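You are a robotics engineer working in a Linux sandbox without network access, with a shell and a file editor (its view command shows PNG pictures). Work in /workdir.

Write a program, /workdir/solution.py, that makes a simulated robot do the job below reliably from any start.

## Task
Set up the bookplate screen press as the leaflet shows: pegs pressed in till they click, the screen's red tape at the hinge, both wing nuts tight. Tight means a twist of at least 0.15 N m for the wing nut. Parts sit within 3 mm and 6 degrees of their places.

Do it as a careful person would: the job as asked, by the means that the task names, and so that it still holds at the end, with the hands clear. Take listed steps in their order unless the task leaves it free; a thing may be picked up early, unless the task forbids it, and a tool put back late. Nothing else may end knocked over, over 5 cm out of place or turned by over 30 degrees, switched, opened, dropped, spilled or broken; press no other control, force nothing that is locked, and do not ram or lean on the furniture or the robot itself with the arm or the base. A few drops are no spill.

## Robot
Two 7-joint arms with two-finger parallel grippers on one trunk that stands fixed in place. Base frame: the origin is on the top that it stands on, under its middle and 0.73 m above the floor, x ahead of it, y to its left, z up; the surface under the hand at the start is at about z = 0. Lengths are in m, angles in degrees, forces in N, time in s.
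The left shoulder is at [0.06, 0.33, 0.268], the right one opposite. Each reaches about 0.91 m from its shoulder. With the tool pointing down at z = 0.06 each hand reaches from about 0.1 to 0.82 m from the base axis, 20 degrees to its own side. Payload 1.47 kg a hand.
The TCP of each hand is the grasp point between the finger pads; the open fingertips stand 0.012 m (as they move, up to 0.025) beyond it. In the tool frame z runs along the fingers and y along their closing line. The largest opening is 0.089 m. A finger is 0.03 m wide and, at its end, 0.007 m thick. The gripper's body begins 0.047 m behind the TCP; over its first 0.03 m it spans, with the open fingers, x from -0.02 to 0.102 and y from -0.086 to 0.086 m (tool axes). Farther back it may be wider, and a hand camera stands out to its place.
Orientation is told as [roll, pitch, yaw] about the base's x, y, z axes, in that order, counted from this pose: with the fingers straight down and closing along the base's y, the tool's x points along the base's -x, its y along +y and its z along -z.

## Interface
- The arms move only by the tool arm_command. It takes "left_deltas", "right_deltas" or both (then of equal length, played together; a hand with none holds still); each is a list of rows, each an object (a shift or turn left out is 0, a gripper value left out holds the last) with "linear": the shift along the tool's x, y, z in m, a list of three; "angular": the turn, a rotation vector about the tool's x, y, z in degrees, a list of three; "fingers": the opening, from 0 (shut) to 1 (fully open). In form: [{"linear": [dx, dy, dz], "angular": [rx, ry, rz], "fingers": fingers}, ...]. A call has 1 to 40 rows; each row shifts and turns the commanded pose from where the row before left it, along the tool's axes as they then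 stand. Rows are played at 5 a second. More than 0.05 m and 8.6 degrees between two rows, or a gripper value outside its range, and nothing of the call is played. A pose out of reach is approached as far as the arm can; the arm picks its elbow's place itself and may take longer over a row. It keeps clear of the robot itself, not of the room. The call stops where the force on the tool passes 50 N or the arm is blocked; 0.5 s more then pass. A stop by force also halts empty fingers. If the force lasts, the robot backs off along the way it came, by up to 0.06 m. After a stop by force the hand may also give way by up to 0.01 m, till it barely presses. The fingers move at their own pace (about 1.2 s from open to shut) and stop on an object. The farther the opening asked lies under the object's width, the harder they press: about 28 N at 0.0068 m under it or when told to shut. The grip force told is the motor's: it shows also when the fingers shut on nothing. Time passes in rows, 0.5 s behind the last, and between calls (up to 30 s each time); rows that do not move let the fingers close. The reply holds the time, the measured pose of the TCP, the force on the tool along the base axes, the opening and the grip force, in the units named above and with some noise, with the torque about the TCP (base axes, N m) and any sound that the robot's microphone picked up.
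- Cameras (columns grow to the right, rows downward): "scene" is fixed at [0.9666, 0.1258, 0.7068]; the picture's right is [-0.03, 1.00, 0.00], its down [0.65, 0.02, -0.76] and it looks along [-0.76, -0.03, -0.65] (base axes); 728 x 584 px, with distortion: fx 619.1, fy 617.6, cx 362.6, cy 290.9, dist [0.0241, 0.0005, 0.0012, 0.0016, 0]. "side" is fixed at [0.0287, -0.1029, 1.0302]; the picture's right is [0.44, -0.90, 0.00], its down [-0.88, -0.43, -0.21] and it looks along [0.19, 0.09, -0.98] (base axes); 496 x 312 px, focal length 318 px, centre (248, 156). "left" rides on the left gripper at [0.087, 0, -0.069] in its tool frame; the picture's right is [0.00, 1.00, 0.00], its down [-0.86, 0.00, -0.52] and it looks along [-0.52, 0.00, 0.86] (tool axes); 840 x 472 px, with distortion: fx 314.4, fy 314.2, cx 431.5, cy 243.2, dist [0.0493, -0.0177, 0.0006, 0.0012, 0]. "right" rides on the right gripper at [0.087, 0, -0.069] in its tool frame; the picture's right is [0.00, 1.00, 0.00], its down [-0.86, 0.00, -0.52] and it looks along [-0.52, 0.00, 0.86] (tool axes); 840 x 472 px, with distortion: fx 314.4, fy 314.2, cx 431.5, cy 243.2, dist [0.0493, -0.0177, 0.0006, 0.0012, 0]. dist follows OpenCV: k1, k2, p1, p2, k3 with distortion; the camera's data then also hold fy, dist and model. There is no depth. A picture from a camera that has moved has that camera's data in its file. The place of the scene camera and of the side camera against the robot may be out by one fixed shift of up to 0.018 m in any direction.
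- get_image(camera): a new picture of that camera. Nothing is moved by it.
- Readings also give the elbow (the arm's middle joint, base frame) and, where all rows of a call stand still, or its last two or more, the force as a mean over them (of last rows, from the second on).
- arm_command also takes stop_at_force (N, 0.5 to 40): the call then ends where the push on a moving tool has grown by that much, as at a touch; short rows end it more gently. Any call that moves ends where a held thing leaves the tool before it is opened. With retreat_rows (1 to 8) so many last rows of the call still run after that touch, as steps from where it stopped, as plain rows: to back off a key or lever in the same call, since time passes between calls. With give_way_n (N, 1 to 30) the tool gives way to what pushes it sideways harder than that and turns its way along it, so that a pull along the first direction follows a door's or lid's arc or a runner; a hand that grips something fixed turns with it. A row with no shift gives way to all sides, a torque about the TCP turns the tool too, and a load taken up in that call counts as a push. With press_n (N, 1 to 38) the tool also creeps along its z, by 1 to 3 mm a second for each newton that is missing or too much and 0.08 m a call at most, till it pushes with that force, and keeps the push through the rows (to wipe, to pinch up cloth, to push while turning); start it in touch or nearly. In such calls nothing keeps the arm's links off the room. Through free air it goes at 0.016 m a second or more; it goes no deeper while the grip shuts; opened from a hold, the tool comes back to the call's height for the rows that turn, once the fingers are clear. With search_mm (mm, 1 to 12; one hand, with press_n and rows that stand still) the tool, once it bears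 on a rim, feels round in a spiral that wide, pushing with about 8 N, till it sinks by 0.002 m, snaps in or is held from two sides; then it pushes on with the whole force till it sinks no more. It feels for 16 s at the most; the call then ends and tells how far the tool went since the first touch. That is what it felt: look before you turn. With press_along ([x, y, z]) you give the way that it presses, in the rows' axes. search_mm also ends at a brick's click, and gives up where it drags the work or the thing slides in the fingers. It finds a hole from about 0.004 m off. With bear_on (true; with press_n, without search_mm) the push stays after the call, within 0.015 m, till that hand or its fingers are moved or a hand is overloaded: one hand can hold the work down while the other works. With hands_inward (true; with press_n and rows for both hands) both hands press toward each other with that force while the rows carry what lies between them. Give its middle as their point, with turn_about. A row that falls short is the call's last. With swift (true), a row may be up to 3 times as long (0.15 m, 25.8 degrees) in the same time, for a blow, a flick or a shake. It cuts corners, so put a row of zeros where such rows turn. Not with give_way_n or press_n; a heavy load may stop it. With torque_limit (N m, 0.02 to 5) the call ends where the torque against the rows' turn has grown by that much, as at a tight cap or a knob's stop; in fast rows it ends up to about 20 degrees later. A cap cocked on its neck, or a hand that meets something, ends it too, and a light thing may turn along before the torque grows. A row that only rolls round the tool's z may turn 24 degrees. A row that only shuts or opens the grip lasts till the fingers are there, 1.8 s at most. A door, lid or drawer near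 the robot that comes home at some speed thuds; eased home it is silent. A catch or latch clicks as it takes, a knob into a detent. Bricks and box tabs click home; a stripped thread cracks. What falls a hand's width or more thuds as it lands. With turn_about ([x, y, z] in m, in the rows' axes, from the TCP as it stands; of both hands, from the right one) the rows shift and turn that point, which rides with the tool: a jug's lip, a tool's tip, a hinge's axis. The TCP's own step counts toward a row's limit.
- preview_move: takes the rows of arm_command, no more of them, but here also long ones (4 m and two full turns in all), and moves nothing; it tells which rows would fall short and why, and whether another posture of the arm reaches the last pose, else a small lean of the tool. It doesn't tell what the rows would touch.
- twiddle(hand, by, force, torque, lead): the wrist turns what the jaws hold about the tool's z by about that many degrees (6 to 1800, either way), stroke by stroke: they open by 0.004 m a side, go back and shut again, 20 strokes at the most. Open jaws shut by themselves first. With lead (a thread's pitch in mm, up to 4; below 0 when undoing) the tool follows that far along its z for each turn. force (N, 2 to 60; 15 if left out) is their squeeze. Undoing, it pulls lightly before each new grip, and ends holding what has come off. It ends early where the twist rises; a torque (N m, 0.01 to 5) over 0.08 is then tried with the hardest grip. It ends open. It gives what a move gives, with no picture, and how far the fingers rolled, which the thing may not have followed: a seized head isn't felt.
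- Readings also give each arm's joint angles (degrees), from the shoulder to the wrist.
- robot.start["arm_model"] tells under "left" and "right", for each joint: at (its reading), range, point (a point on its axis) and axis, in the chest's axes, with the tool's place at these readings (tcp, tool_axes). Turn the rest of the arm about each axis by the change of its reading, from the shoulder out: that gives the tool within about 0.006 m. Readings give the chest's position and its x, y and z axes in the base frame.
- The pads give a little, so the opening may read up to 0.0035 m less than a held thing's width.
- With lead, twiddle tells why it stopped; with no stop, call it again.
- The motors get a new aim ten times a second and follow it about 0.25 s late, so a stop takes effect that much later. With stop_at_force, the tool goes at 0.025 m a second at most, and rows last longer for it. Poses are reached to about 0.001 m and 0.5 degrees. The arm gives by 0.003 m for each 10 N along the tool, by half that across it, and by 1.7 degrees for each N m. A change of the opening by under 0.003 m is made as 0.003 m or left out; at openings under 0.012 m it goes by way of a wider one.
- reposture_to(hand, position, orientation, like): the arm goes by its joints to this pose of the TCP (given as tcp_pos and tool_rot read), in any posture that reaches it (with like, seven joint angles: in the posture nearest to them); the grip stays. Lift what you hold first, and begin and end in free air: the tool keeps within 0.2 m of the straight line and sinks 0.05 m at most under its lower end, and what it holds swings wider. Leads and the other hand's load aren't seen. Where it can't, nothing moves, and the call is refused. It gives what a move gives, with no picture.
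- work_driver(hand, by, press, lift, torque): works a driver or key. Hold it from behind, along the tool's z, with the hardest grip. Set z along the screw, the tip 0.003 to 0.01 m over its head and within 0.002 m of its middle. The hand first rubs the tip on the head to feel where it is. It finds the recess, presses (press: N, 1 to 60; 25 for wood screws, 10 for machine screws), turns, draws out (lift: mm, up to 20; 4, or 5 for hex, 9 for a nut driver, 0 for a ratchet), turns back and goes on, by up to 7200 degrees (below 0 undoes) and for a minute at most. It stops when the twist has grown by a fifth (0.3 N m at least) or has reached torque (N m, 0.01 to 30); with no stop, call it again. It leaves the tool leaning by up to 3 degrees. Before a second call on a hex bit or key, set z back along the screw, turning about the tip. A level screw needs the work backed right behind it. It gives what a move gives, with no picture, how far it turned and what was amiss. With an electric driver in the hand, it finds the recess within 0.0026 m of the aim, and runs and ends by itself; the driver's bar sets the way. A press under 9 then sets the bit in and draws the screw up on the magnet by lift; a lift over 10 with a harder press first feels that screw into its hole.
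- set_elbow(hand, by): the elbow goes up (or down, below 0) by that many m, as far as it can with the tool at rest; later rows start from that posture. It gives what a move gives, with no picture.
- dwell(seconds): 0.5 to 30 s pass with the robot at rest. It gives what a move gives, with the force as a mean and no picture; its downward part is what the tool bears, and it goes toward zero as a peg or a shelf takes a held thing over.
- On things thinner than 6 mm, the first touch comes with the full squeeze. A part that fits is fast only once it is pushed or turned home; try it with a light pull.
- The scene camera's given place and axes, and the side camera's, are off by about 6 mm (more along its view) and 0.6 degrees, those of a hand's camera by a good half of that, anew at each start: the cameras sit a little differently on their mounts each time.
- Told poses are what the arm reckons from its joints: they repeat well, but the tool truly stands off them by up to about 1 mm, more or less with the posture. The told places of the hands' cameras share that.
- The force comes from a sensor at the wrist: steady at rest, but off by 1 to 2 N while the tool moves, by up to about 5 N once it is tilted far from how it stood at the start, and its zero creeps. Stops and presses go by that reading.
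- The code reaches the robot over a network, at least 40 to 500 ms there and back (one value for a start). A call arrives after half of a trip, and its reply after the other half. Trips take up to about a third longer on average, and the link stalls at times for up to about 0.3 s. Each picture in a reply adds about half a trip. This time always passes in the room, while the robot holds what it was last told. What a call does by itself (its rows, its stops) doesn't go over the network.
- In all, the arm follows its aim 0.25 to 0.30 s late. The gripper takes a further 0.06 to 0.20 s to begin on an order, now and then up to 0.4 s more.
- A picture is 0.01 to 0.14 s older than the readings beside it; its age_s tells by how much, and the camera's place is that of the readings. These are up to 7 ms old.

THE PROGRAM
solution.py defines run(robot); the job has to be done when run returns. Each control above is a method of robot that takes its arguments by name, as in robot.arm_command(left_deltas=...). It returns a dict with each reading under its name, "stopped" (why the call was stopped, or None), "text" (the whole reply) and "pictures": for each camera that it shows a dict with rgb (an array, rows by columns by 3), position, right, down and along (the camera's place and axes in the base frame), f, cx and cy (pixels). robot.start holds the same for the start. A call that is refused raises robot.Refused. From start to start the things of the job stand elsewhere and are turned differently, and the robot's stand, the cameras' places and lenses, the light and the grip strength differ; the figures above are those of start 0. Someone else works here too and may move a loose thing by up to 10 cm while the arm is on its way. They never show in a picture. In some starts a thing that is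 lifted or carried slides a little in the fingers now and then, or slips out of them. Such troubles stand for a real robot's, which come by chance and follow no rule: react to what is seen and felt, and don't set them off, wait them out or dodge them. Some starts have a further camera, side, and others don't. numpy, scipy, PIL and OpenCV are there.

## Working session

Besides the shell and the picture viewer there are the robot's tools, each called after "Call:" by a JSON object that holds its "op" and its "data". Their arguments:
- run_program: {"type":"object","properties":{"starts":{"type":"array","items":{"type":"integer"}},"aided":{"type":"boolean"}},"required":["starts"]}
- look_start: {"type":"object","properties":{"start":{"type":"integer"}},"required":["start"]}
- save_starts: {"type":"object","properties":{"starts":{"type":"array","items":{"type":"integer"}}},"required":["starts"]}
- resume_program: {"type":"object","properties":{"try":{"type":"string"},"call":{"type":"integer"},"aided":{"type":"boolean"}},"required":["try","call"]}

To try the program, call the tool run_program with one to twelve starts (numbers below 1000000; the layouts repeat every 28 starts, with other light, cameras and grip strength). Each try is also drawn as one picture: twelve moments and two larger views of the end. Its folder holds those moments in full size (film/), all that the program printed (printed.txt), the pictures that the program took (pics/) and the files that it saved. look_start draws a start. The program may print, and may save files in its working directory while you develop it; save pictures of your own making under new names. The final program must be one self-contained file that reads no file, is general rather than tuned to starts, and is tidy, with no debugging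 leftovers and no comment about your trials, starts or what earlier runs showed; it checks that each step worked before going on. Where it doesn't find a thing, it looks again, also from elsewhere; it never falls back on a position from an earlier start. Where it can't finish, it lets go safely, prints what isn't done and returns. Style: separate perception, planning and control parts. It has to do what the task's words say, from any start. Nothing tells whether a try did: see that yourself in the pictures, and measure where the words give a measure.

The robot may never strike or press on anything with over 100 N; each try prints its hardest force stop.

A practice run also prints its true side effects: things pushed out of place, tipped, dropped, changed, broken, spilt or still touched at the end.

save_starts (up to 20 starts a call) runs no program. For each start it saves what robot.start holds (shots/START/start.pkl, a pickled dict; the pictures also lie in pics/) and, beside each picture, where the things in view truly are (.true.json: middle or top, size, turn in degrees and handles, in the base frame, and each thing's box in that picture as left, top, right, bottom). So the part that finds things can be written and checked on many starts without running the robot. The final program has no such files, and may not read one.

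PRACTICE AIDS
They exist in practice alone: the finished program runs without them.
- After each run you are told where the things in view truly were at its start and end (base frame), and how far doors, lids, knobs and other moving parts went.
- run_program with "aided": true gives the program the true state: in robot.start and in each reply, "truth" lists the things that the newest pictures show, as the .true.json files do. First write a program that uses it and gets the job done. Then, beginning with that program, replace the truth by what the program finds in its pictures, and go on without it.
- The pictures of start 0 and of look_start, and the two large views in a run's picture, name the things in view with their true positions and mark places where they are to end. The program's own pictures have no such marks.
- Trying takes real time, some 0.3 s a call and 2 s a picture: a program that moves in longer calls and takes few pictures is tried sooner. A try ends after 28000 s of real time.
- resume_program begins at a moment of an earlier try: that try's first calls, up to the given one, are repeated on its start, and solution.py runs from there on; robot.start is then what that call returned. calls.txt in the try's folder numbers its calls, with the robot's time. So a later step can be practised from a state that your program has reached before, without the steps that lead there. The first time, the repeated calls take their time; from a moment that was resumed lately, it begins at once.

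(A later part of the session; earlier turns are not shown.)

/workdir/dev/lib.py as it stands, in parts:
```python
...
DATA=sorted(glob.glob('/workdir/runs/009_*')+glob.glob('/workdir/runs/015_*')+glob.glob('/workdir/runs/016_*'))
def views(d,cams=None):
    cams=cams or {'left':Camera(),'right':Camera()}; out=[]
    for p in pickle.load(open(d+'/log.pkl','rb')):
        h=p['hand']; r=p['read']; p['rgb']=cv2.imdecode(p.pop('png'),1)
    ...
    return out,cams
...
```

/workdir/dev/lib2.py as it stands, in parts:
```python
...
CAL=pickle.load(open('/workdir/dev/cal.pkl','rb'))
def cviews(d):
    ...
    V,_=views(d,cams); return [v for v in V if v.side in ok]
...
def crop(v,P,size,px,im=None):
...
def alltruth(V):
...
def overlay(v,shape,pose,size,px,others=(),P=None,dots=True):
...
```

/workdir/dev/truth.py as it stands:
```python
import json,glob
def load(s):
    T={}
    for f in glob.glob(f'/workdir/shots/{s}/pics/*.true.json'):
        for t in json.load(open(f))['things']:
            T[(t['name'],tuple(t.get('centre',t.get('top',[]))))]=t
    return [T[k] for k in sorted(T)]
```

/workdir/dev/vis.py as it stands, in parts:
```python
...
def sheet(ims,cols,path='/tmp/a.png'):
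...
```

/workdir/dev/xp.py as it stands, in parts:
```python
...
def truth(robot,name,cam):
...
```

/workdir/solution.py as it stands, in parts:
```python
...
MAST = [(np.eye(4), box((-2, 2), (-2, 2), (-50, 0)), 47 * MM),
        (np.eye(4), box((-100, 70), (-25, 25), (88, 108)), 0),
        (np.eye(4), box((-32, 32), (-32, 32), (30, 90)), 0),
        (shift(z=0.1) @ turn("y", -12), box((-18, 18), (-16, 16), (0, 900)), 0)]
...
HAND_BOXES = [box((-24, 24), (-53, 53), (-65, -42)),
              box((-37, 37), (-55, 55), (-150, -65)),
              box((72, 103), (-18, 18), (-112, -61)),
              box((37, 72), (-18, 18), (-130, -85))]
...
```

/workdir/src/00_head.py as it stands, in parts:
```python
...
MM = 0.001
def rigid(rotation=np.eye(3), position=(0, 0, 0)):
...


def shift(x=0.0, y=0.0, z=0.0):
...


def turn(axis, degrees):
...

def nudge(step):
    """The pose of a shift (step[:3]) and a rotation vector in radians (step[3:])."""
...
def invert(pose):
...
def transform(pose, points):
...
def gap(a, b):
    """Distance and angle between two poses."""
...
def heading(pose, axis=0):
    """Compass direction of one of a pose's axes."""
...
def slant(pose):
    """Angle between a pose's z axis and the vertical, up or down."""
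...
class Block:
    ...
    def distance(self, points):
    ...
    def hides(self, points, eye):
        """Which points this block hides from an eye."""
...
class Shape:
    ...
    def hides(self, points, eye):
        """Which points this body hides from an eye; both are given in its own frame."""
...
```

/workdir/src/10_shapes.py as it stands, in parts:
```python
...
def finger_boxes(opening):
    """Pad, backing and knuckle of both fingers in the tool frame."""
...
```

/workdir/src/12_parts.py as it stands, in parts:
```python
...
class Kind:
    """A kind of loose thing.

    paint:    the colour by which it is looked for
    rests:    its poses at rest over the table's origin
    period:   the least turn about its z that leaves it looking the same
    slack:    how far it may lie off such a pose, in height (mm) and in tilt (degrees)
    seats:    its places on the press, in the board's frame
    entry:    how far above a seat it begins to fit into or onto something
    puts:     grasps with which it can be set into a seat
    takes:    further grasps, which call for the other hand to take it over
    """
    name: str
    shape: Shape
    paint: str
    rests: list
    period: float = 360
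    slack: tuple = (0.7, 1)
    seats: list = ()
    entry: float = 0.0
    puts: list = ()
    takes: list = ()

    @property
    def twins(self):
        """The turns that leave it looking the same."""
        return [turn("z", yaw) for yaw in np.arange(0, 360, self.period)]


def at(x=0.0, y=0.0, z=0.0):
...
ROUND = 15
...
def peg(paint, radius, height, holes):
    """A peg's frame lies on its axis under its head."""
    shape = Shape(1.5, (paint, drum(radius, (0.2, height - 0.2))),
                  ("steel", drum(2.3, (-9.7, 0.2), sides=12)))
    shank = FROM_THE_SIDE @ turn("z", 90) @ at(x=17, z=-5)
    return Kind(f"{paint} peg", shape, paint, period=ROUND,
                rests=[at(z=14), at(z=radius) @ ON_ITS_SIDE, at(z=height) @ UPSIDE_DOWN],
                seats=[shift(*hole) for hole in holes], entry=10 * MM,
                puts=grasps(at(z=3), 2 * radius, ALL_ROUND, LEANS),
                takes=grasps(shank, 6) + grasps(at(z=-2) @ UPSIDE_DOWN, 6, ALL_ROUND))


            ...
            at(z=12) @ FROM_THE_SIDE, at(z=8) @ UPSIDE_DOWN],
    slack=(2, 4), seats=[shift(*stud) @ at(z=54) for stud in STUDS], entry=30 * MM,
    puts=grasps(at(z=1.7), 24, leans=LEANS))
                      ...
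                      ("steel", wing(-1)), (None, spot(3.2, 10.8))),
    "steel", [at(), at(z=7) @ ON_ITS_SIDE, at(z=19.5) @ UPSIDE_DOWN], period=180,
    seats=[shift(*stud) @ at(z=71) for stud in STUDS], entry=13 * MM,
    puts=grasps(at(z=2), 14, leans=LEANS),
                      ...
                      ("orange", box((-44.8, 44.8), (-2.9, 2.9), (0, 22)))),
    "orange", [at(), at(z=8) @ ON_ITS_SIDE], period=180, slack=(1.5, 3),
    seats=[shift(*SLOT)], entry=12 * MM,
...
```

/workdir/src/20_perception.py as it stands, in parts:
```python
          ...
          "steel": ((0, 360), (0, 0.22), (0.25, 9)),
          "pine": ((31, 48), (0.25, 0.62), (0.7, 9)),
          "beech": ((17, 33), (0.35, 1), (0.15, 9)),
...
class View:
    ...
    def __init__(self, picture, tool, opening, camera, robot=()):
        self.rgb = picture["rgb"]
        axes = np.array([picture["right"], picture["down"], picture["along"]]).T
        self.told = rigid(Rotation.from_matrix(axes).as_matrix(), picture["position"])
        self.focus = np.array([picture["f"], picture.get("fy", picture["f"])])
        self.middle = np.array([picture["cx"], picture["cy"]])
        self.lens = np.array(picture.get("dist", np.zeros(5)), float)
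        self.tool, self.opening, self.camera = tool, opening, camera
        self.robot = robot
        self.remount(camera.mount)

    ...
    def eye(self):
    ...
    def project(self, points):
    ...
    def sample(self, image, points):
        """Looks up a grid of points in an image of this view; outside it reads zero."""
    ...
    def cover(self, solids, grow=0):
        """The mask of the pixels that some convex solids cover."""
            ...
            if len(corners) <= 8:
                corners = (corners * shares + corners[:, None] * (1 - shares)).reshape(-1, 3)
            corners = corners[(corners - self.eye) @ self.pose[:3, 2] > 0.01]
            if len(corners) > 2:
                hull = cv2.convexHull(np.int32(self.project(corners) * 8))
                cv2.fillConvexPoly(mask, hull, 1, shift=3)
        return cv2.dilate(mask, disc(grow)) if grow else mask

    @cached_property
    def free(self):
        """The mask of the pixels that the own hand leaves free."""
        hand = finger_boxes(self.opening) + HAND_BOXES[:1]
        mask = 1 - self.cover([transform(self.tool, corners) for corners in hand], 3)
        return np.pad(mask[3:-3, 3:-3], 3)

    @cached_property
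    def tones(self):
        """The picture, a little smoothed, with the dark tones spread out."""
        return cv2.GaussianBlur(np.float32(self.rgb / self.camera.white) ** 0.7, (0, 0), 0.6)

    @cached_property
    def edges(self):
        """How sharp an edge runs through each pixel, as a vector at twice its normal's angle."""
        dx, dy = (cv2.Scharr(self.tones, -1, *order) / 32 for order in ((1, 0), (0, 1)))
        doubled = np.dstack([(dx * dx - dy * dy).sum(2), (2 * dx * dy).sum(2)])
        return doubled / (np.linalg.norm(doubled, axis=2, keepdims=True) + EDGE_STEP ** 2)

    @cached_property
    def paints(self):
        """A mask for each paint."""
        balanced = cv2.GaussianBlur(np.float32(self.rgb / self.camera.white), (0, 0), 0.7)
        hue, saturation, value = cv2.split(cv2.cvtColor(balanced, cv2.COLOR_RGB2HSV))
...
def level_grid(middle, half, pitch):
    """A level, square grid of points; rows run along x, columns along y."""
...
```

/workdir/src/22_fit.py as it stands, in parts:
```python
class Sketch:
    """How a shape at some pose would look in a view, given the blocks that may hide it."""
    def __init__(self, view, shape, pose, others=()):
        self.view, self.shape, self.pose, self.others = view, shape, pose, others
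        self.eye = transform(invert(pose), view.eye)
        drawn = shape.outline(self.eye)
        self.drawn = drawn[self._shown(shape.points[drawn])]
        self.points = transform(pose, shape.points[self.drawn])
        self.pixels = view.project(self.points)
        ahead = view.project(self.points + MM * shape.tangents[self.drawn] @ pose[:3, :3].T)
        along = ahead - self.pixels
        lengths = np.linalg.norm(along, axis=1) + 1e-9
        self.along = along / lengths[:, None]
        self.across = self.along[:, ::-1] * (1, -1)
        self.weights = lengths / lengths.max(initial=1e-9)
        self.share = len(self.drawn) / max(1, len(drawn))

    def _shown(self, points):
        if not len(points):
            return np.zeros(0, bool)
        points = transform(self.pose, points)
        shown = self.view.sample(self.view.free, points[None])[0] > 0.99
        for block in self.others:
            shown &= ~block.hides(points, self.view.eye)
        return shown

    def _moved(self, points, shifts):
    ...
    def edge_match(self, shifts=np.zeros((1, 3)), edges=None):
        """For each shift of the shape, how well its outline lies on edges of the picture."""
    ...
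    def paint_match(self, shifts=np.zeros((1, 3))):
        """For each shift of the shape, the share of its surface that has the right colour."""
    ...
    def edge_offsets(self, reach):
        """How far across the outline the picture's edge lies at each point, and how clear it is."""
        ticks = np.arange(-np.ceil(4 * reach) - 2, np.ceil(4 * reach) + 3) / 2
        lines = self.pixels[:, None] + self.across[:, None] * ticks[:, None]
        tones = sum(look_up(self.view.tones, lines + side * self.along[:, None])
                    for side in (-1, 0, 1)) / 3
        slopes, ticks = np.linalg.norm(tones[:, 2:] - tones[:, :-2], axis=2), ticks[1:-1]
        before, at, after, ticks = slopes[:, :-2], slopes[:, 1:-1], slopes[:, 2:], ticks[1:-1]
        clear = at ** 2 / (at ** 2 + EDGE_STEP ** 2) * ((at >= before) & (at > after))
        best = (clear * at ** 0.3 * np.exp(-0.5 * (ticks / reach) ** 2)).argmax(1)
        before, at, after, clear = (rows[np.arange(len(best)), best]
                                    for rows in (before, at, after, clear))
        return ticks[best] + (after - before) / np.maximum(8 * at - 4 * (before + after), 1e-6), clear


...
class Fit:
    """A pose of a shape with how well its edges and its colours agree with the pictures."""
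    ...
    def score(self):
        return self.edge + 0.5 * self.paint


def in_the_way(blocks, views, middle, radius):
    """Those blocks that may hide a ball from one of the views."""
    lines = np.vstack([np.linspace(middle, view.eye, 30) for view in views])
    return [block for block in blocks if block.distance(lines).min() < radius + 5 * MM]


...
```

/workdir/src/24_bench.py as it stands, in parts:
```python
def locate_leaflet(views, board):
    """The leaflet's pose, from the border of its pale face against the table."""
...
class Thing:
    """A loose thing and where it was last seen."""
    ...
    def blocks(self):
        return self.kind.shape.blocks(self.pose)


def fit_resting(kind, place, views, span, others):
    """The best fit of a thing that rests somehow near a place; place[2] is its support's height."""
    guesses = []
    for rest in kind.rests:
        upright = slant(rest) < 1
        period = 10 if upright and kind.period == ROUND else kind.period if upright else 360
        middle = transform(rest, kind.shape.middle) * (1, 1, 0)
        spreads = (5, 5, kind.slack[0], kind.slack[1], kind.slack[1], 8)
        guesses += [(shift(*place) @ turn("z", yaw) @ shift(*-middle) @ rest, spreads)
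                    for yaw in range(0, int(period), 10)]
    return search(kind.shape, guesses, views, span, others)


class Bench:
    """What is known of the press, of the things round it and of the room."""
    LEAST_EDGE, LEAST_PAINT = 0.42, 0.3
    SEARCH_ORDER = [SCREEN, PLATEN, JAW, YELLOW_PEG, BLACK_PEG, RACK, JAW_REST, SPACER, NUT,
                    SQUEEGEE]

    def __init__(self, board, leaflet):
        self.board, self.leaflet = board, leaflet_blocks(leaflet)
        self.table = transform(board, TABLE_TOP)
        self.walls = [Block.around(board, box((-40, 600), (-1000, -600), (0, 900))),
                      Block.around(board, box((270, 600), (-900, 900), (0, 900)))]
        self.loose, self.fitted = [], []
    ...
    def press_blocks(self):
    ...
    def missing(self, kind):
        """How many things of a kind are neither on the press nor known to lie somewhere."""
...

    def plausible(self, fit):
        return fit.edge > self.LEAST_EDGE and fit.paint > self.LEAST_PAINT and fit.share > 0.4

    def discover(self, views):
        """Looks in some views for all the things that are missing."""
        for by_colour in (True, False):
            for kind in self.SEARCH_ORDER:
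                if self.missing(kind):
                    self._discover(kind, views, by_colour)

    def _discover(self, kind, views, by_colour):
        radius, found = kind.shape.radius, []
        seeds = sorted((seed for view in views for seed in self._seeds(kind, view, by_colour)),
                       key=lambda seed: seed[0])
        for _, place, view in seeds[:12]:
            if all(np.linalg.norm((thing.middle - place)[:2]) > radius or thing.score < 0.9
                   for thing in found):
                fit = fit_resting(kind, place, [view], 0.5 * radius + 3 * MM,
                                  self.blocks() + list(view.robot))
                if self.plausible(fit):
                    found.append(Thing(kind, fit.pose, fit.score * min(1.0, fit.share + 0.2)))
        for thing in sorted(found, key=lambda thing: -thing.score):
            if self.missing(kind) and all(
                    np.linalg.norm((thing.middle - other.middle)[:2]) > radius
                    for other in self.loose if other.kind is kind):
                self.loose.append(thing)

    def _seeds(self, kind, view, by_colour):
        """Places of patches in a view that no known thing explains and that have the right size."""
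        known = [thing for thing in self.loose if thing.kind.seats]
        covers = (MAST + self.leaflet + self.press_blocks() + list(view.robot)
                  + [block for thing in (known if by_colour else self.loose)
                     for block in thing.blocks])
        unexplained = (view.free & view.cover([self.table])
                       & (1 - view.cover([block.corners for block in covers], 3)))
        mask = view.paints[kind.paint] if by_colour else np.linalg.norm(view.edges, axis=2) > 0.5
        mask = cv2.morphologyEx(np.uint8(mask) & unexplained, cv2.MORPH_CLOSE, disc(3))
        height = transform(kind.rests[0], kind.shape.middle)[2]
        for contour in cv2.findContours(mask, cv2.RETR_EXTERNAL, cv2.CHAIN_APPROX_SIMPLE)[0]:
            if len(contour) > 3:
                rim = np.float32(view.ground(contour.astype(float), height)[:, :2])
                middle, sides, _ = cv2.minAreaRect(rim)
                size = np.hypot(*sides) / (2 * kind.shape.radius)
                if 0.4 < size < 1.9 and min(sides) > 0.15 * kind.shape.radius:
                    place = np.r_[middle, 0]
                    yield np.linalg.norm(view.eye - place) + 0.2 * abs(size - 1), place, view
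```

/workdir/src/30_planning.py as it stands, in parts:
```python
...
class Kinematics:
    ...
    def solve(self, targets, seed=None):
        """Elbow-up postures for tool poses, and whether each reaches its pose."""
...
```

```bash
cd /workdir; python3 - <<'E'
s=open('src/24_bench.py').read()
a=s.index('def fit_resting'); b=s.index('class Bench')
s=s[:a]+'''def fit_resting(kind, sight, views, span, others, floor=0.0):
    """The best fit of a thing that rests somehow on a line of sight, given by two points."""
    guesses = []
    spreads = (5, 5, kind.slack[0], kind.slack[1], kind.slack[1], 8)
    for rest in kind.rests:
        middle = transform(shift(z=floor) @ rest, kind.shape.middle)
        place = sight[0] + (sight[1] - sight[0]) * (middle - sight[0])[2] / (sight[1] - sight[0])[2]
        period = kind.period if slant(rest) < 1 else 360
        guesses += [(shift(*place) @ turn("z", yaw) @ shift(*-middle) @ shift(z=floor) @ rest,
                     spreads) for yaw in range(0, max(1, period - 9), 10)]
    return search(kind.shape, guesses, views, span, others)


'''+s[b:]
a=s.index('    def plausible'); b=s.index('    def _seeds')
s=s[:a]+'''    def discover(self, views):
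        """Looks in some views for all the things that are missing."""
        for by_colour in (True, False):
            for kind in self.SEARCH_ORDER:
                if self.missing(kind):
                    self._discover(kind, views, by_colour)

    def _discover(self, kind, views, by_colour):
        radius, blocks, found = kind.shape.radius, self.blocks(), []
        seeds = sorted((seed for view in views for seed in self._seeds(kind, view, by_colour)),
                       key=lambda seed: seed[0])
        for _, place, view in seeds[:12]:
            if all(np.linalg.norm((thing.middle - place)[:2]) > radius or thing.score < 1
                   for thing in found):
                witnesses = sorted((v for v in views if v is not view and v.shows(place[None])[0]),
                                   key=lambda v: np.linalg.norm(v.eye - place))[:1]
                fit = fit_resting(kind, (view.eye, place), [view] + witnesses,
                                  0.5 * radius + 3 * MM, blocks)
                if fit.convinces(kind):
                    found.append(Thing(kind, fit.pose, fit.score * min(1.0, fit.share + 0.2)))
        for thing in sorted(found, key=lambda thing: -thing.score):
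            rivals = [other for other in self.loose if other.overlaps(thing)]
            if self.missing(kind) and all(other.score < thing.score for other in rivals):
                self.loose = [other for other in self.loose if other not in rivals] + [thing]

'''+s[b:]
s=s.replace("                    place = np.r_[middle, 0]\n","                    place = np.r_[middle, height]\n")
s=s.replace('''    LEAST_EDGE, LEAST_PAINT = 0.42, 0.3
''','')
s=s.replace('''        return self.kind.shape.blocks(self.pose)
''','''        return self.kind.shape.blocks(self.pose)

    def overlaps(self, other):
        """Whether two things take the same room, so that one of them must be a mistake."""
        sizes = self.kind.shape.radius, other.kind.shape.radius
        return max(sizes) < 2.5 * min(sizes) and (
            np.linalg.norm((self.middle - other.middle)[:2]) < 0.6 * max(sizes))
''')
s=s.replace('''        covers = (MAST + self.leaflet + self.press_blocks() + list(view.robot)
''','''        covers = (MAST + self.leaflet + self.press_blocks() + view.robot
''')
open('src/24_bench.py','w').write(s)
f=open('src/22_fit.py').read()
f=f.replace('''        points = transform(self.pose, points)
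        shown = self.view.sample(self.view.free, points[None])[0] > 0.99
        for block in self.others:
            shown &= ~block.hides(points, self.view.eye)
        return shown
''','''        return self.view.shows(transform(self.pose, points), self.others)
''').replace('''        if not len(points):
            return np.zeros(0, bool)
        return self.view.shows''','''        return self.view.shows''')
f=f.replace('''        return self.edge + 0.5 * self.paint
''','''        return self.edge + 0.5 * self.paint

    def convinces(self, kind):
        return self.edge > kind.clarity and self.paint > 0.3 and self.share > 0.4
''')
open('src/22_fit.py','w').write(f)
p=open('src/20_perception.py').read()
p=p.replace('''    @cached_property
    def free(self):
        """The mask of the pixels that the own hand leaves free."""
        hand = finger_boxes(self.opening) + HAND_BOXES[:1]
        mask = 1 - self.cover([transform(self.tool, corners) for corners in hand], 3)
        return np.pad(mask[3:-3, 3:-3], 3)
''','''    @cached_property
    def free(self):
        """The mask of the pixels that the own hand leaves free."""
        hand = finger_boxes(self.opening) + HAND_BOXES[:1]
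        mask = 1 - self.cover([transform(self.tool, corners) for corners in hand], 3)
        return np.float32(np.pad(mask[3:-3, 3:-3], 3))

    def shows(self, points, blocks=()):
        """Which points are in the picture and not hidden by the hand or by some blocks."""
        if not len(points):
            return np.zeros(0, bool)
        shown = self.sample(self.free, points[None])[0] > 0.99
        for block in blocks:
            shown &= ~block.hides(points, self.eye)
        return shown
''').replace("        self.robot = robot\n","        self.robot = list(robot)\n")
open('src/20_perception.py','w').write(p)
f=open('src/22_fit.py').read()
f=f.replace('''        self.view, self.shape, self.pose, self.others = view, shape, pose, others
''','''        self.view, self.shape, self.pose, self.others = view, shape, pose, others
''')
f=f.replace('''def in_the_way(blocks, views, middle, radius):
    """Those blocks that may hide a ball from one of the views."""
    lines = np.vstack([np.linspace(middle, view.eye, 30) for view in views])
    return [block for block in blocks if block.distance(lines).min() < radius + 5 * MM]
''','''def in_the_way(blocks, view, middle, radius):
    """Those of some blocks, and of the robot's, that may hide a ball from a view."""
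    line = np.linspace(middle, view.eye, 30)
    return [block for block in list(blocks) + view.robot
            if block.distance(line).min() < radius + 5 * MM]
''')
a=f.index('def in_the_way')
f=f[:a]+'''class Fitter:
    """Fits a shape that is somewhere near a pose to some views, with blocks that may hide it."""

    def __init__(self, shape, near, views, blocks=(), span=10 * MM):
        self.shape, self.views, self.span = shape, views, span
        self.middle = transform(near, shape.middle)
        self.hiders = []
        for view in views:
            line = np.linspace(self.middle, view.eye, 30)
            self.hiders.append([block for block in [*blocks, *view.robot]
                                if block.distance(line).min() < shape.radius + span + 10 * MM])

    def sketches(self, pose):
        return [Sketch(view, self.shape, pose, hiders)
                for view, hiders in zip(self.views, self.hiders)]

    def judge(self, pose):
        sketches = self.sketches(pose)
        shares = np.array([sketch.share for sketch in sketches]) + 1e-9
        matches = [(sketch.edge_match()[0], sketch.paint_match()[0]) for sketch in sketches]
        return Fit(pose, *np.average(matches, axis=0, weights=shares), shares.max())

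    def refine(self, pose, spreads, axes=np.eye(3), reach=3.0):
        """Moves the shape till its outline lies on the edges that are within reach (pixels).

        The spreads tell how far it may shift (mm) along and turn (degrees) about the given axes.
        """
        frame = rigid(axes, transform(pose, self.shape.middle))
        units = np.array(spreads) * np.repeat([MM, np.radians(1)], 3)
        inside, values = invert(frame) @ pose, np.zeros(6)
        for reach in np.geomspace(reach, 0.9, 6):
            pose, *tries = [frame @ nudge((values + 0.01 * step) * units) @ inside
                            for step in np.vstack([np.zeros(6), np.eye(6)])]
            rows = [sketch.equations(tries, reach) for sketch in self.sketches(pose)
                    if len(sketch.points) > 5]
            if not rows:
                break
            moves, offsets, weights = map(np.concatenate, zip(*rows))
            slopes, step = moves / 0.01, np.zeros(6)
            for scale in (reach, 0.6 * reach, 0.4 * reach, 0.4 * reach):
                trust = weights / (1 + ((offsets - slopes @ step) / scale) ** 2)
                step = np.linalg.solve(slopes.T * trust @ slopes + np.eye(6),
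                                       slopes.T * trust @ offsets - values)
            values += step
        return self.judge(frame @ nudge(values * units) @ inside)

    def search(self, guesses, spreads, axes=np.eye(3), keep=4):
        """The best fit among some poses, each of which may be off by the span along two axes."""
        blur = max(1 * MM, 0.05 * self.shape.radius)
        shifts = level_grid(np.zeros(3), self.span, max(blur, self.span / 12))
        shifts = shifts.reshape(-1, 3) @ axes.T
        widths = [blur * view.focus[0] / np.linalg.norm(view.eye - self.middle)
                  for view in self.views]
        fields = [cv2.GaussianBlur(view.edges, (0, 0), width)
                  for view, width in zip(self.views, widths)]
        ranked = []
        for pose in guesses:
            sketches = self.sketches(pose)
            scores = sum(sketch.share * (sketch.edge_match(shifts, edges)
                                         + 0.5 * sketch.paint_match(shifts))
                         for sketch, edges in zip(sketches, fields))
            scores /= sum(sketch.share for sketch in sketches) + 0.05
            ranked.append((scores.max(), shift(*shifts[scores.argmax()]) @ pose))
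        starts = []
        for _, pose in sorted(ranked, key=lambda entry: -entry[0]):
            if len(starts) < keep and all(np.any(np.greater(gap(pose, other), (10 * MM, 24)))
                                          for other in starts):
                starts.append(pose)
        return max((self.refine(pose, spreads, axes, max(3, *widths)) for pose in starts),
                   key=lambda fit: fit.score)
'''
f=f.replace('''        return ticks[best] + (after - before) / np.maximum(8 * at - 4 * (before + after), 1e-6), clear
''','''        fraction = (after - before) / np.maximum(8 * at - 4 * (before + after), 1e-6)
        return ticks[best] + fraction, clear

    def equations(self, tries, reach):
        """How each of some poses moves the outline's points, how they should move, and weights."""
        moved = self.view.project([transform(pose, self.shape.points[self.drawn]) for pose in tries])
        offsets, clear = self.edge_offsets(reach)
        return (((moved - self.pixels) * self.across).sum(2).T, offsets,
                clear * self.weights * min(2, 150 / len(offsets)))
''')
open('src/22_fit.py','w').write(f)
s=open('src/24_bench.py').read()
s=s.replace('''        guesses += [(shift(*place) @ turn("z", yaw) @ shift(*-middle) @ shift(z=floor) @ rest,
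                     spreads) for yaw in range(0, max(1, period - 9), 10)]
    return search(kind.shape, guesses, views, span, others)
''','''        guesses += [shift(*place) @ turn("z", yaw) @ shift(*-middle) @ shift(z=floor) @ rest
                    for yaw in range(0, max(1, period - 9), 10)]
    return Fitter(kind.shape, guesses[0], views, others, span).search(guesses, kind.spreads)
''').replace('''    spreads = (5, 5, kind.slack[0], kind.slack[1], kind.slack[1], 8)
''','').replace("(view.free & view.cover([self.table])","(np.uint8(view.free) & view.cover([self.table])")
open('src/24_bench.py','w').write(s)
s=open('src/12_parts.py').read()
s=s.replace('''    slack:    how far it may lie off such a pose, in height (mm) and in tilt (degrees)
''','''    spreads:  how far it may lie off a guess at such a pose, along (mm) and about (degrees) each axis
    clarity:  the least match of its outline that is believed
''').replace("    slack: tuple = (0.7, 1)\n","    spreads: tuple = (5, 5, 0.5, 0.5, 0.5, 8)\n    clarity: float = 0.5\n")
s=s.replace("slack=(2, 4), ","spreads=(5, 5, 2, 4, 4, 8), ").replace("slack=(1.5, 3)","spreads=(5, 5, 1.5, 3, 3, 8), clarity=0.45")
s=s.replace("period=ROUND,\n    seats=[shift(*stud) @ at(z=62)","period=ROUND, clarity=0.62,\n    seats=[shift(*stud) @ at(z=62)").replace("UPSIDE_DOWN], period=180,","UPSIDE_DOWN], period=180,\n    clarity=0.4,")
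open('src/12_parts.py','w').write(s)
E
python3 dev/t_find.py | grep -v leaflet
```

```text
   screen 1.27, platen 1.39, jaw 1.30, jaw 1.27, yellow peg 1.22, yellow peg 1.12, yellow peg 0.95, black peg 1.09, black peg 1.00, peg rack 1.13, jaw rest 1.19, spacer 1.33, spacer 1.29, wing nut 1.01, squeegee 1.34 MISSING [('wing nut', 1)] 12.8s
   screen 1.28, platen 1.37, jaw 1.17, jaw 1.17, yellow peg 1.23, yellow peg 1.22, yellow peg 1.15, black peg 1.08, black peg 0.97, peg rack 1.15, spacer 1.32, spacer 0.98, wing nut 1.07, wing nut 1.02, squeegee 1.07 MISSING [('jaw rest', 1)] 12.4s
   screen 1.30, platen 1.40, jaw 1.29, jaw 1.20, yellow peg 1.19, yellow peg 1.16, yellow peg 1.01, black peg 1.11, black peg 1.10, peg rack 1.15, jaw rest 1.25, spacer 1.34, spacer 1.23, wing nut 0.92, wing nut 0.77, squeegee 1.23 MISSING [] 10.2s
   screen 1.25, platen 1.42, jaw 1.28, jaw 1.24, yellow peg 1.25, yellow peg 1.23, yellow peg 1.03, black peg 1.14, black peg 1.07, peg rack 1.14, jaw rest 1.06, spacer 1.38, spacer 1.31, wing nut 1.05, wing nut 0.97, squeegee 1.21 MISSING [] 10.4s
   screen 1.28, platen 1.39, jaw 1.26, jaw 1.22, yellow peg 1.29, yellow peg 1.27, yellow peg 1.23, black peg 1.07, black peg 0.99, peg rack 1.14, jaw rest 1.36, spacer 1.40, spacer 1.31, wing nut 1.02, wing nut 0.86, squeegee 1.22 MISSING [] 10.0s
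   screen 1.25, platen 1.41, jaw 1.21, jaw 1.21, yellow peg 1.30, yellow peg 1.27, yellow peg 1.22, black peg 1.17, black peg 1.14, peg rack 1.10, jaw rest 1.23, spacer 1.35, spacer 1.15, wing nut 0.94, wing nut 0.87, squeegee 1.17 MISSING [] 10.1s
   screen 1.25, platen 1.39, jaw 1.29, jaw 1.17, yellow peg 1.13, yellow peg 1.10, yellow peg 1.07, black peg 1.12, black peg 1.10, peg rack 1.01, jaw rest 1.13, spacer 1.40, spacer 1.37, wing nut 1.05, wing nut 1.00, squeegee 1.33 MISSING [] 13.1s
   screen 1.25, platen 1.37, jaw 1.27, jaw 1.20, yellow peg 1.19, yellow peg 1.16, yellow peg 1.15, black peg 1.04, black peg 0.90, peg rack 1.06, jaw rest 1.25, spacer 1.35, wing nut 1.04, wing nut 0.96, squeegee 1.24 MISSING [('spacer', 1)] 13.8s
```

```bash
cd /workdir; cat > /tmp/t.py <<'E'
exec(open('/workdir/dev/lib2.py').read())
d=DATA[2]; A=cviews(d); V=[v for v in A if v.tag=='survey']; T=alltruth(A); B=CAL[(d,'left')][2]
b=Bench(B,locate_leaflet(V,B)); b.discover(V); t=[t for t in T if t['name']=='jaw rest'][0]; print(t)
ims=[]
for v in V:
    if v.shows(np.array([t['centre']]))[0]:
        print([(round(s[0],2),s[1]*1e3) for s in b._seeds(JAW_REST,v,True)])
        f=fit_resting(JAW_REST,(v.eye,np.array(t['centre'])),[v],.03,b.blocks()); print(f.edge,f.paint,f.share)
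        ims+=[overlay(v,JAW_REST.shape,f.pose,.25,300),crop(v,t['centre'],.25,300,v.paints['pine']*255)]
sheet(ims,6)
E
python3 /tmp/t.py
```

```text
{'name': 'jaw rest', 'centre': [0.225, 0.22, 0.013], 'size': [0.124, 0.06, 0.026], 'yaw': -95.0, 'tilt': 0, 'foot_top_z': [0.0, 0.026]}
[(np.float64(0.59), array([-21.5, 583.2,  13. ])), (np.float64(0.52), array([ -3. , 473.6,  13. ])), (np.float64(0.42), array([225.4, 255.9,  13. ])), (np.float64(0.5), array([197.2, 196.9,  13. ])), (np.float64(0.49), array([238.1, 193.1,  13. ]))]
0.8546574515237707 0.5689260164896647 0.750000001
[(np.float64(0.45), array([235., 255.,  13.])), (np.float64(0.46), array([198.5, 197.5,  13. ])), (np.float64(0.46), array([235.8, 182.5,  13. ]))]
0.8118076103073134 0.40429688299940564 0.9130434792608695
```

View /tmp/a.png

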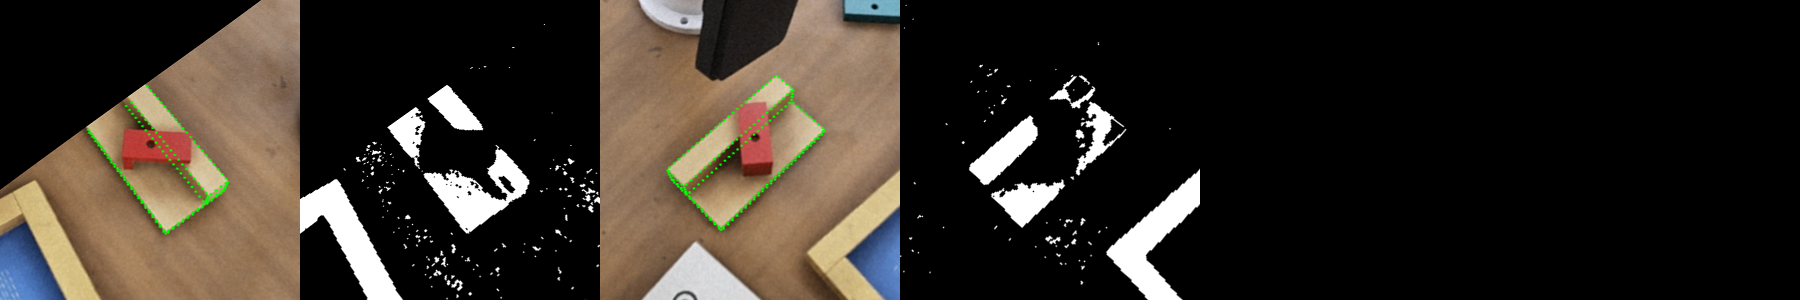

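```bash
cd /workdir; python3 - <<'E'
s=open('src/24_bench.py').read()
s=s.replace('''        known = [thing for thing in self.loose if thing.kind.seats]
        covers = (MAST + self.leaflet + self.press_blocks() + view.robot
                  + [block for thing in (known if by_colour else self.loose)
                     for block in thing.blocks])
''','''        on_furniture = by_colour and kind.seats
        covers = (MAST + self.leaflet + self.press_blocks() + view.robot
                  + [block for thing in self.loose if thing.kind.seats or not on_furniture
                     for block in thing.blocks])
''')
s=s.replace("yield np.linalg.norm(view.eye - place) + 0.2 * abs(size - 1), place, view","yield np.linalg.norm(view.eye - place), abs(size - 1), place, view")
s=s.replace("key=lambda seed: seed[0])\n        for _, place, view in seeds[:12]:","key=lambda seed: seed[0] + 0.2 * seed[1])\n        for _, misfit, place, view in seeds[:12]:")
s=s.replace("0.5 * radius + 3 * MM, blocks)","(0.4 + misfit) * radius + 2 * MM, blocks)")
open('src/24_bench.py','w').write(s)
s=open('src/20_perception.py').read()
s=s.replace('"pine": ((31, 48), (0.25, 0.62), (0.7, 9))','"pine": ((30, 48), (0.25, 0.62), (0.7, 9))')
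open('src/20_perception.py','w').write(s)
E
python3 dev/t_find.py 33 66 | grep -v leaflet
cat > /tmp/t.py <<'E'
exec(open('/workdir/dev/lib2.py').read())
F=pickle.load(open('/workdir/dev/fits.pkl','rb'))
from collections import Counter
C=Counter()
for d,k,ns,pose,e,p,t in F:
    if e<.5: continue
    ax=2 if (t['tilt']>45) else 0
    C[(k,t['tilt'],ax,int(round(((heading(pose,ax)-t['yaw'])%360)/10)*10)%360)]+=1
for k in sorted(C): print(k,C[k])
import truth
for s in (0,3,5,13): print(s,[(t['name'][:9],t.get('tilt')) for t in truth.load(s)])
print([len([t for t in truth.load(s) if 'size' in t and 'rack' not in t['name'] and 'leaf' not in t['name'] and 'hinge' not in t['name']]) for s in range(28)])
print([t for t in truth.load(0) if 'hinge' in t['name']])
E
python3 /tmp/t.py
```

```text
   screen 1.28, platen 1.37, jaw 1.17, jaw 1.17, yellow peg 1.23, yellow peg 1.22, yellow peg 1.15, black peg 1.08, black peg 0.97, peg rack 1.15, jaw rest 0.81 ERR 237 tilt 0/0 [425.2 346.5  13. ], spacer 1.32, spacer 0.98, wing nut 1.07, wing nut 1.02, squeegee 1.07 MISSING [] 11.5s
   screen 1.25, platen 1.39, jaw 1.29, jaw 1.17, yellow peg 1.13, yellow peg 1.10, yellow peg 1.07, black peg 1.12, black peg 1.10, peg rack 1.05, jaw rest 1.16, spacer 1.40, spacer 1.37, wing nut 1.05, wing nut 1.00, squeegee 1.33 MISSING [] 12.4s
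('black', 0, 0, 80) 3
('black', 0, 0, 90) 2
('black', 0, 0, 100) 5
('black', 90, 2, 180) 6
('jaw', 0, 0, 90) 3
('jaw', 16, 0, 90) 1
('jaw', 23, 0, 90) 20
('platen', 0, 0, 90) 4
('platen', 0, 0, 270) 8
('screen', 0, 0, 90) 12
('spacer', 0, 0, 0) 1
('spacer', 0, 0, 10) 1
('spacer', 0, 0, 80) 1
('spacer', 0, 0, 90) 1
('spacer', 0, 0, 130) 1
('spacer', 0, 0, 150) 2
('spacer', 0, 0, 160) 2
('spacer', 0, 0, 200) 1
('spacer', 0, 0, 220) 1
('spacer', 0, 0, 230) 1
('spacer', 0, 0, 240) 1
('spacer', 0, 0, 260) 1
('spacer', 0, 0, 320) 1
('spacer', 0, 0, 350) 1
('squeegee', 0, 0, 90) 3
('squeegee', 0, 0, 270) 2
('squeegee', 90, 2, 0) 1
('squeegee', 95, 2, 180) 1
('wing', 0, 0, 90) 1
('wing', 0, 0, 270) 1
('wing', 90, 2, 0) 15
('yellow', 0, 0, 80) 1
('yellow', 0, 0, 90) 6
('yellow', 0, 0, 100) 6
('yellow', 0, 0, 110) 4
('yellow', 0, 0, 120) 1
('yellow', 90, 2, 180) 6
0 [('black res', 90), ('black res', 0), ('bookplate', 0), ('hinge bar', None), ('leaflet', 0), ('red clamp', 23), ('red clamp', 23), ('small squ', 0), ('teal plat', 0), ('white spa', 0), ('white spa', 0), ('wing nut', 90), ('wing nut', 0), ('yellow re', 90), ('yellow re', 0), ('yellow re', 0)]
3 [('black res', 90), ('black res', 90), ('bookplate', 0), ('hinge bar', None), ('leaflet', 0), ('red clamp', 23), ('red clamp', 0), ('small squ', 0), ('teal plat', 0), ('white spa', 0), ('white spa', 0), ('wing nut', 90), ('wing nut', 90), ('yellow re', 0), ('yellow re', 0), ('yellow re', 0)]
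5 [('black res', 90), ('black res', 0), ('bookplate', 0), ('hinge bar', None), ('peg rack', 0), ('red clamp', 23), ('red clamp', 0), ('small squ', 0), ('teal plat', 0), ('white spa', 0), ('white spa', 0), ('wing nut', 90), ('wing nut', 90), ('yellow re', 0), ('yellow re', 0), ('yellow re', 0)]
13 [('black res', 90), ('black res', 90), ('bookplate', 0), ('hinge bar', None), ('leaflet', 0), ('red clamp', 23), ('red clamp', 23), ('small squ', 95), ('teal plat', 0), ('white spa', 0), ('white spa', 0), ('wing nut', 90), ('wing nut', 90), ('yellow re', 0), ('yellow re', 0), ('yellow re', 0)]
[14, 15, 15, 14, 14, 14, 14, 15, 15, 14, 14, 15, 15, 14, 15, 14, 14, 14, 15, 15, 15, 14, 14, 14, 13, 14, 14, 14]
[{'name': 'hinge bar', 'centre': [0.427, 0.13, 0.034], 'moves': 'turns', 'axis': [0.0, 1.0, 0.0], 'pivot': [0.457, 0.13, 0.032], 'now': -0.0, 'shut_open': [0.0, 70.0], 'box': [280, 119, 474, 190]}]
```

```bash
cd /workdir; cat > /tmp/t.py <<'E'
exec(open('/workdir/dev/lib2.py').read())
d=DATA[2]; A=cviews(d); V=[v for v in A if v.tag=='survey']; T=alltruth(A); B=CAL[(d,'left')][2]
b=Bench(B,locate_leaflet(V,B))
old=fit_resting
def fit_resting(kind,sight,views,span,others):
    f=old(kind,sight,views,span,others)
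    if kind is JAW_REST: print(sight[1]*1e3,[v.n for v in views],'%.0f'%(span*1e3),f.pose[:3,3]*1e3,'%.2f %.2f %.2f'%(f.edge,f.paint,f.share))
    return f
b.discover(V)
E
python3 /tmp/t.py
```

```text
[266.9 559.1  13. ] [9, 3] 31 [288.1 553.4   0.1] 0.07 0.41 1.00
[ 439.4 -248.7   13. ] [19, 16] 42 [ 398.2 -233.2   -0.1] 0.25 0.14 0.61
[276.2 457.9  13. ] [9, 3] 53 [243.5 466.7   0. ] 0.16 0.43 0.93
[225.3 258.2  13. ] [12, 9] 49 [224.6 221.5  -0.1] 0.83 0.54 0.92
[403.4 463.9  13. ] [9, 3] 52 [407.7 479.2   0. ] 0.05 0.29 1.00
[ 151.9 -528.9   13. ] [6] 52 [ 157.2 -546.7   -0. ] 0.16 0.08 1.00
[284.4 172.9  13. ] [12, 9] 63 [224.6 221.5  -0.1] 0.83 0.55 0.92
[ 541.6 -498.1   13. ] [6] 48 [ 529.6 -519.9    0. ] 0.11 0.15 1.00
[485.1 393.1  13. ] [9] 60 [425.2 346.5  -0. ] 0.64 0.33 0.88
[195.2  87.6  13. ] [12] 69 [219.9 157.4  -0. ] 0.36 0.29 0.83
```

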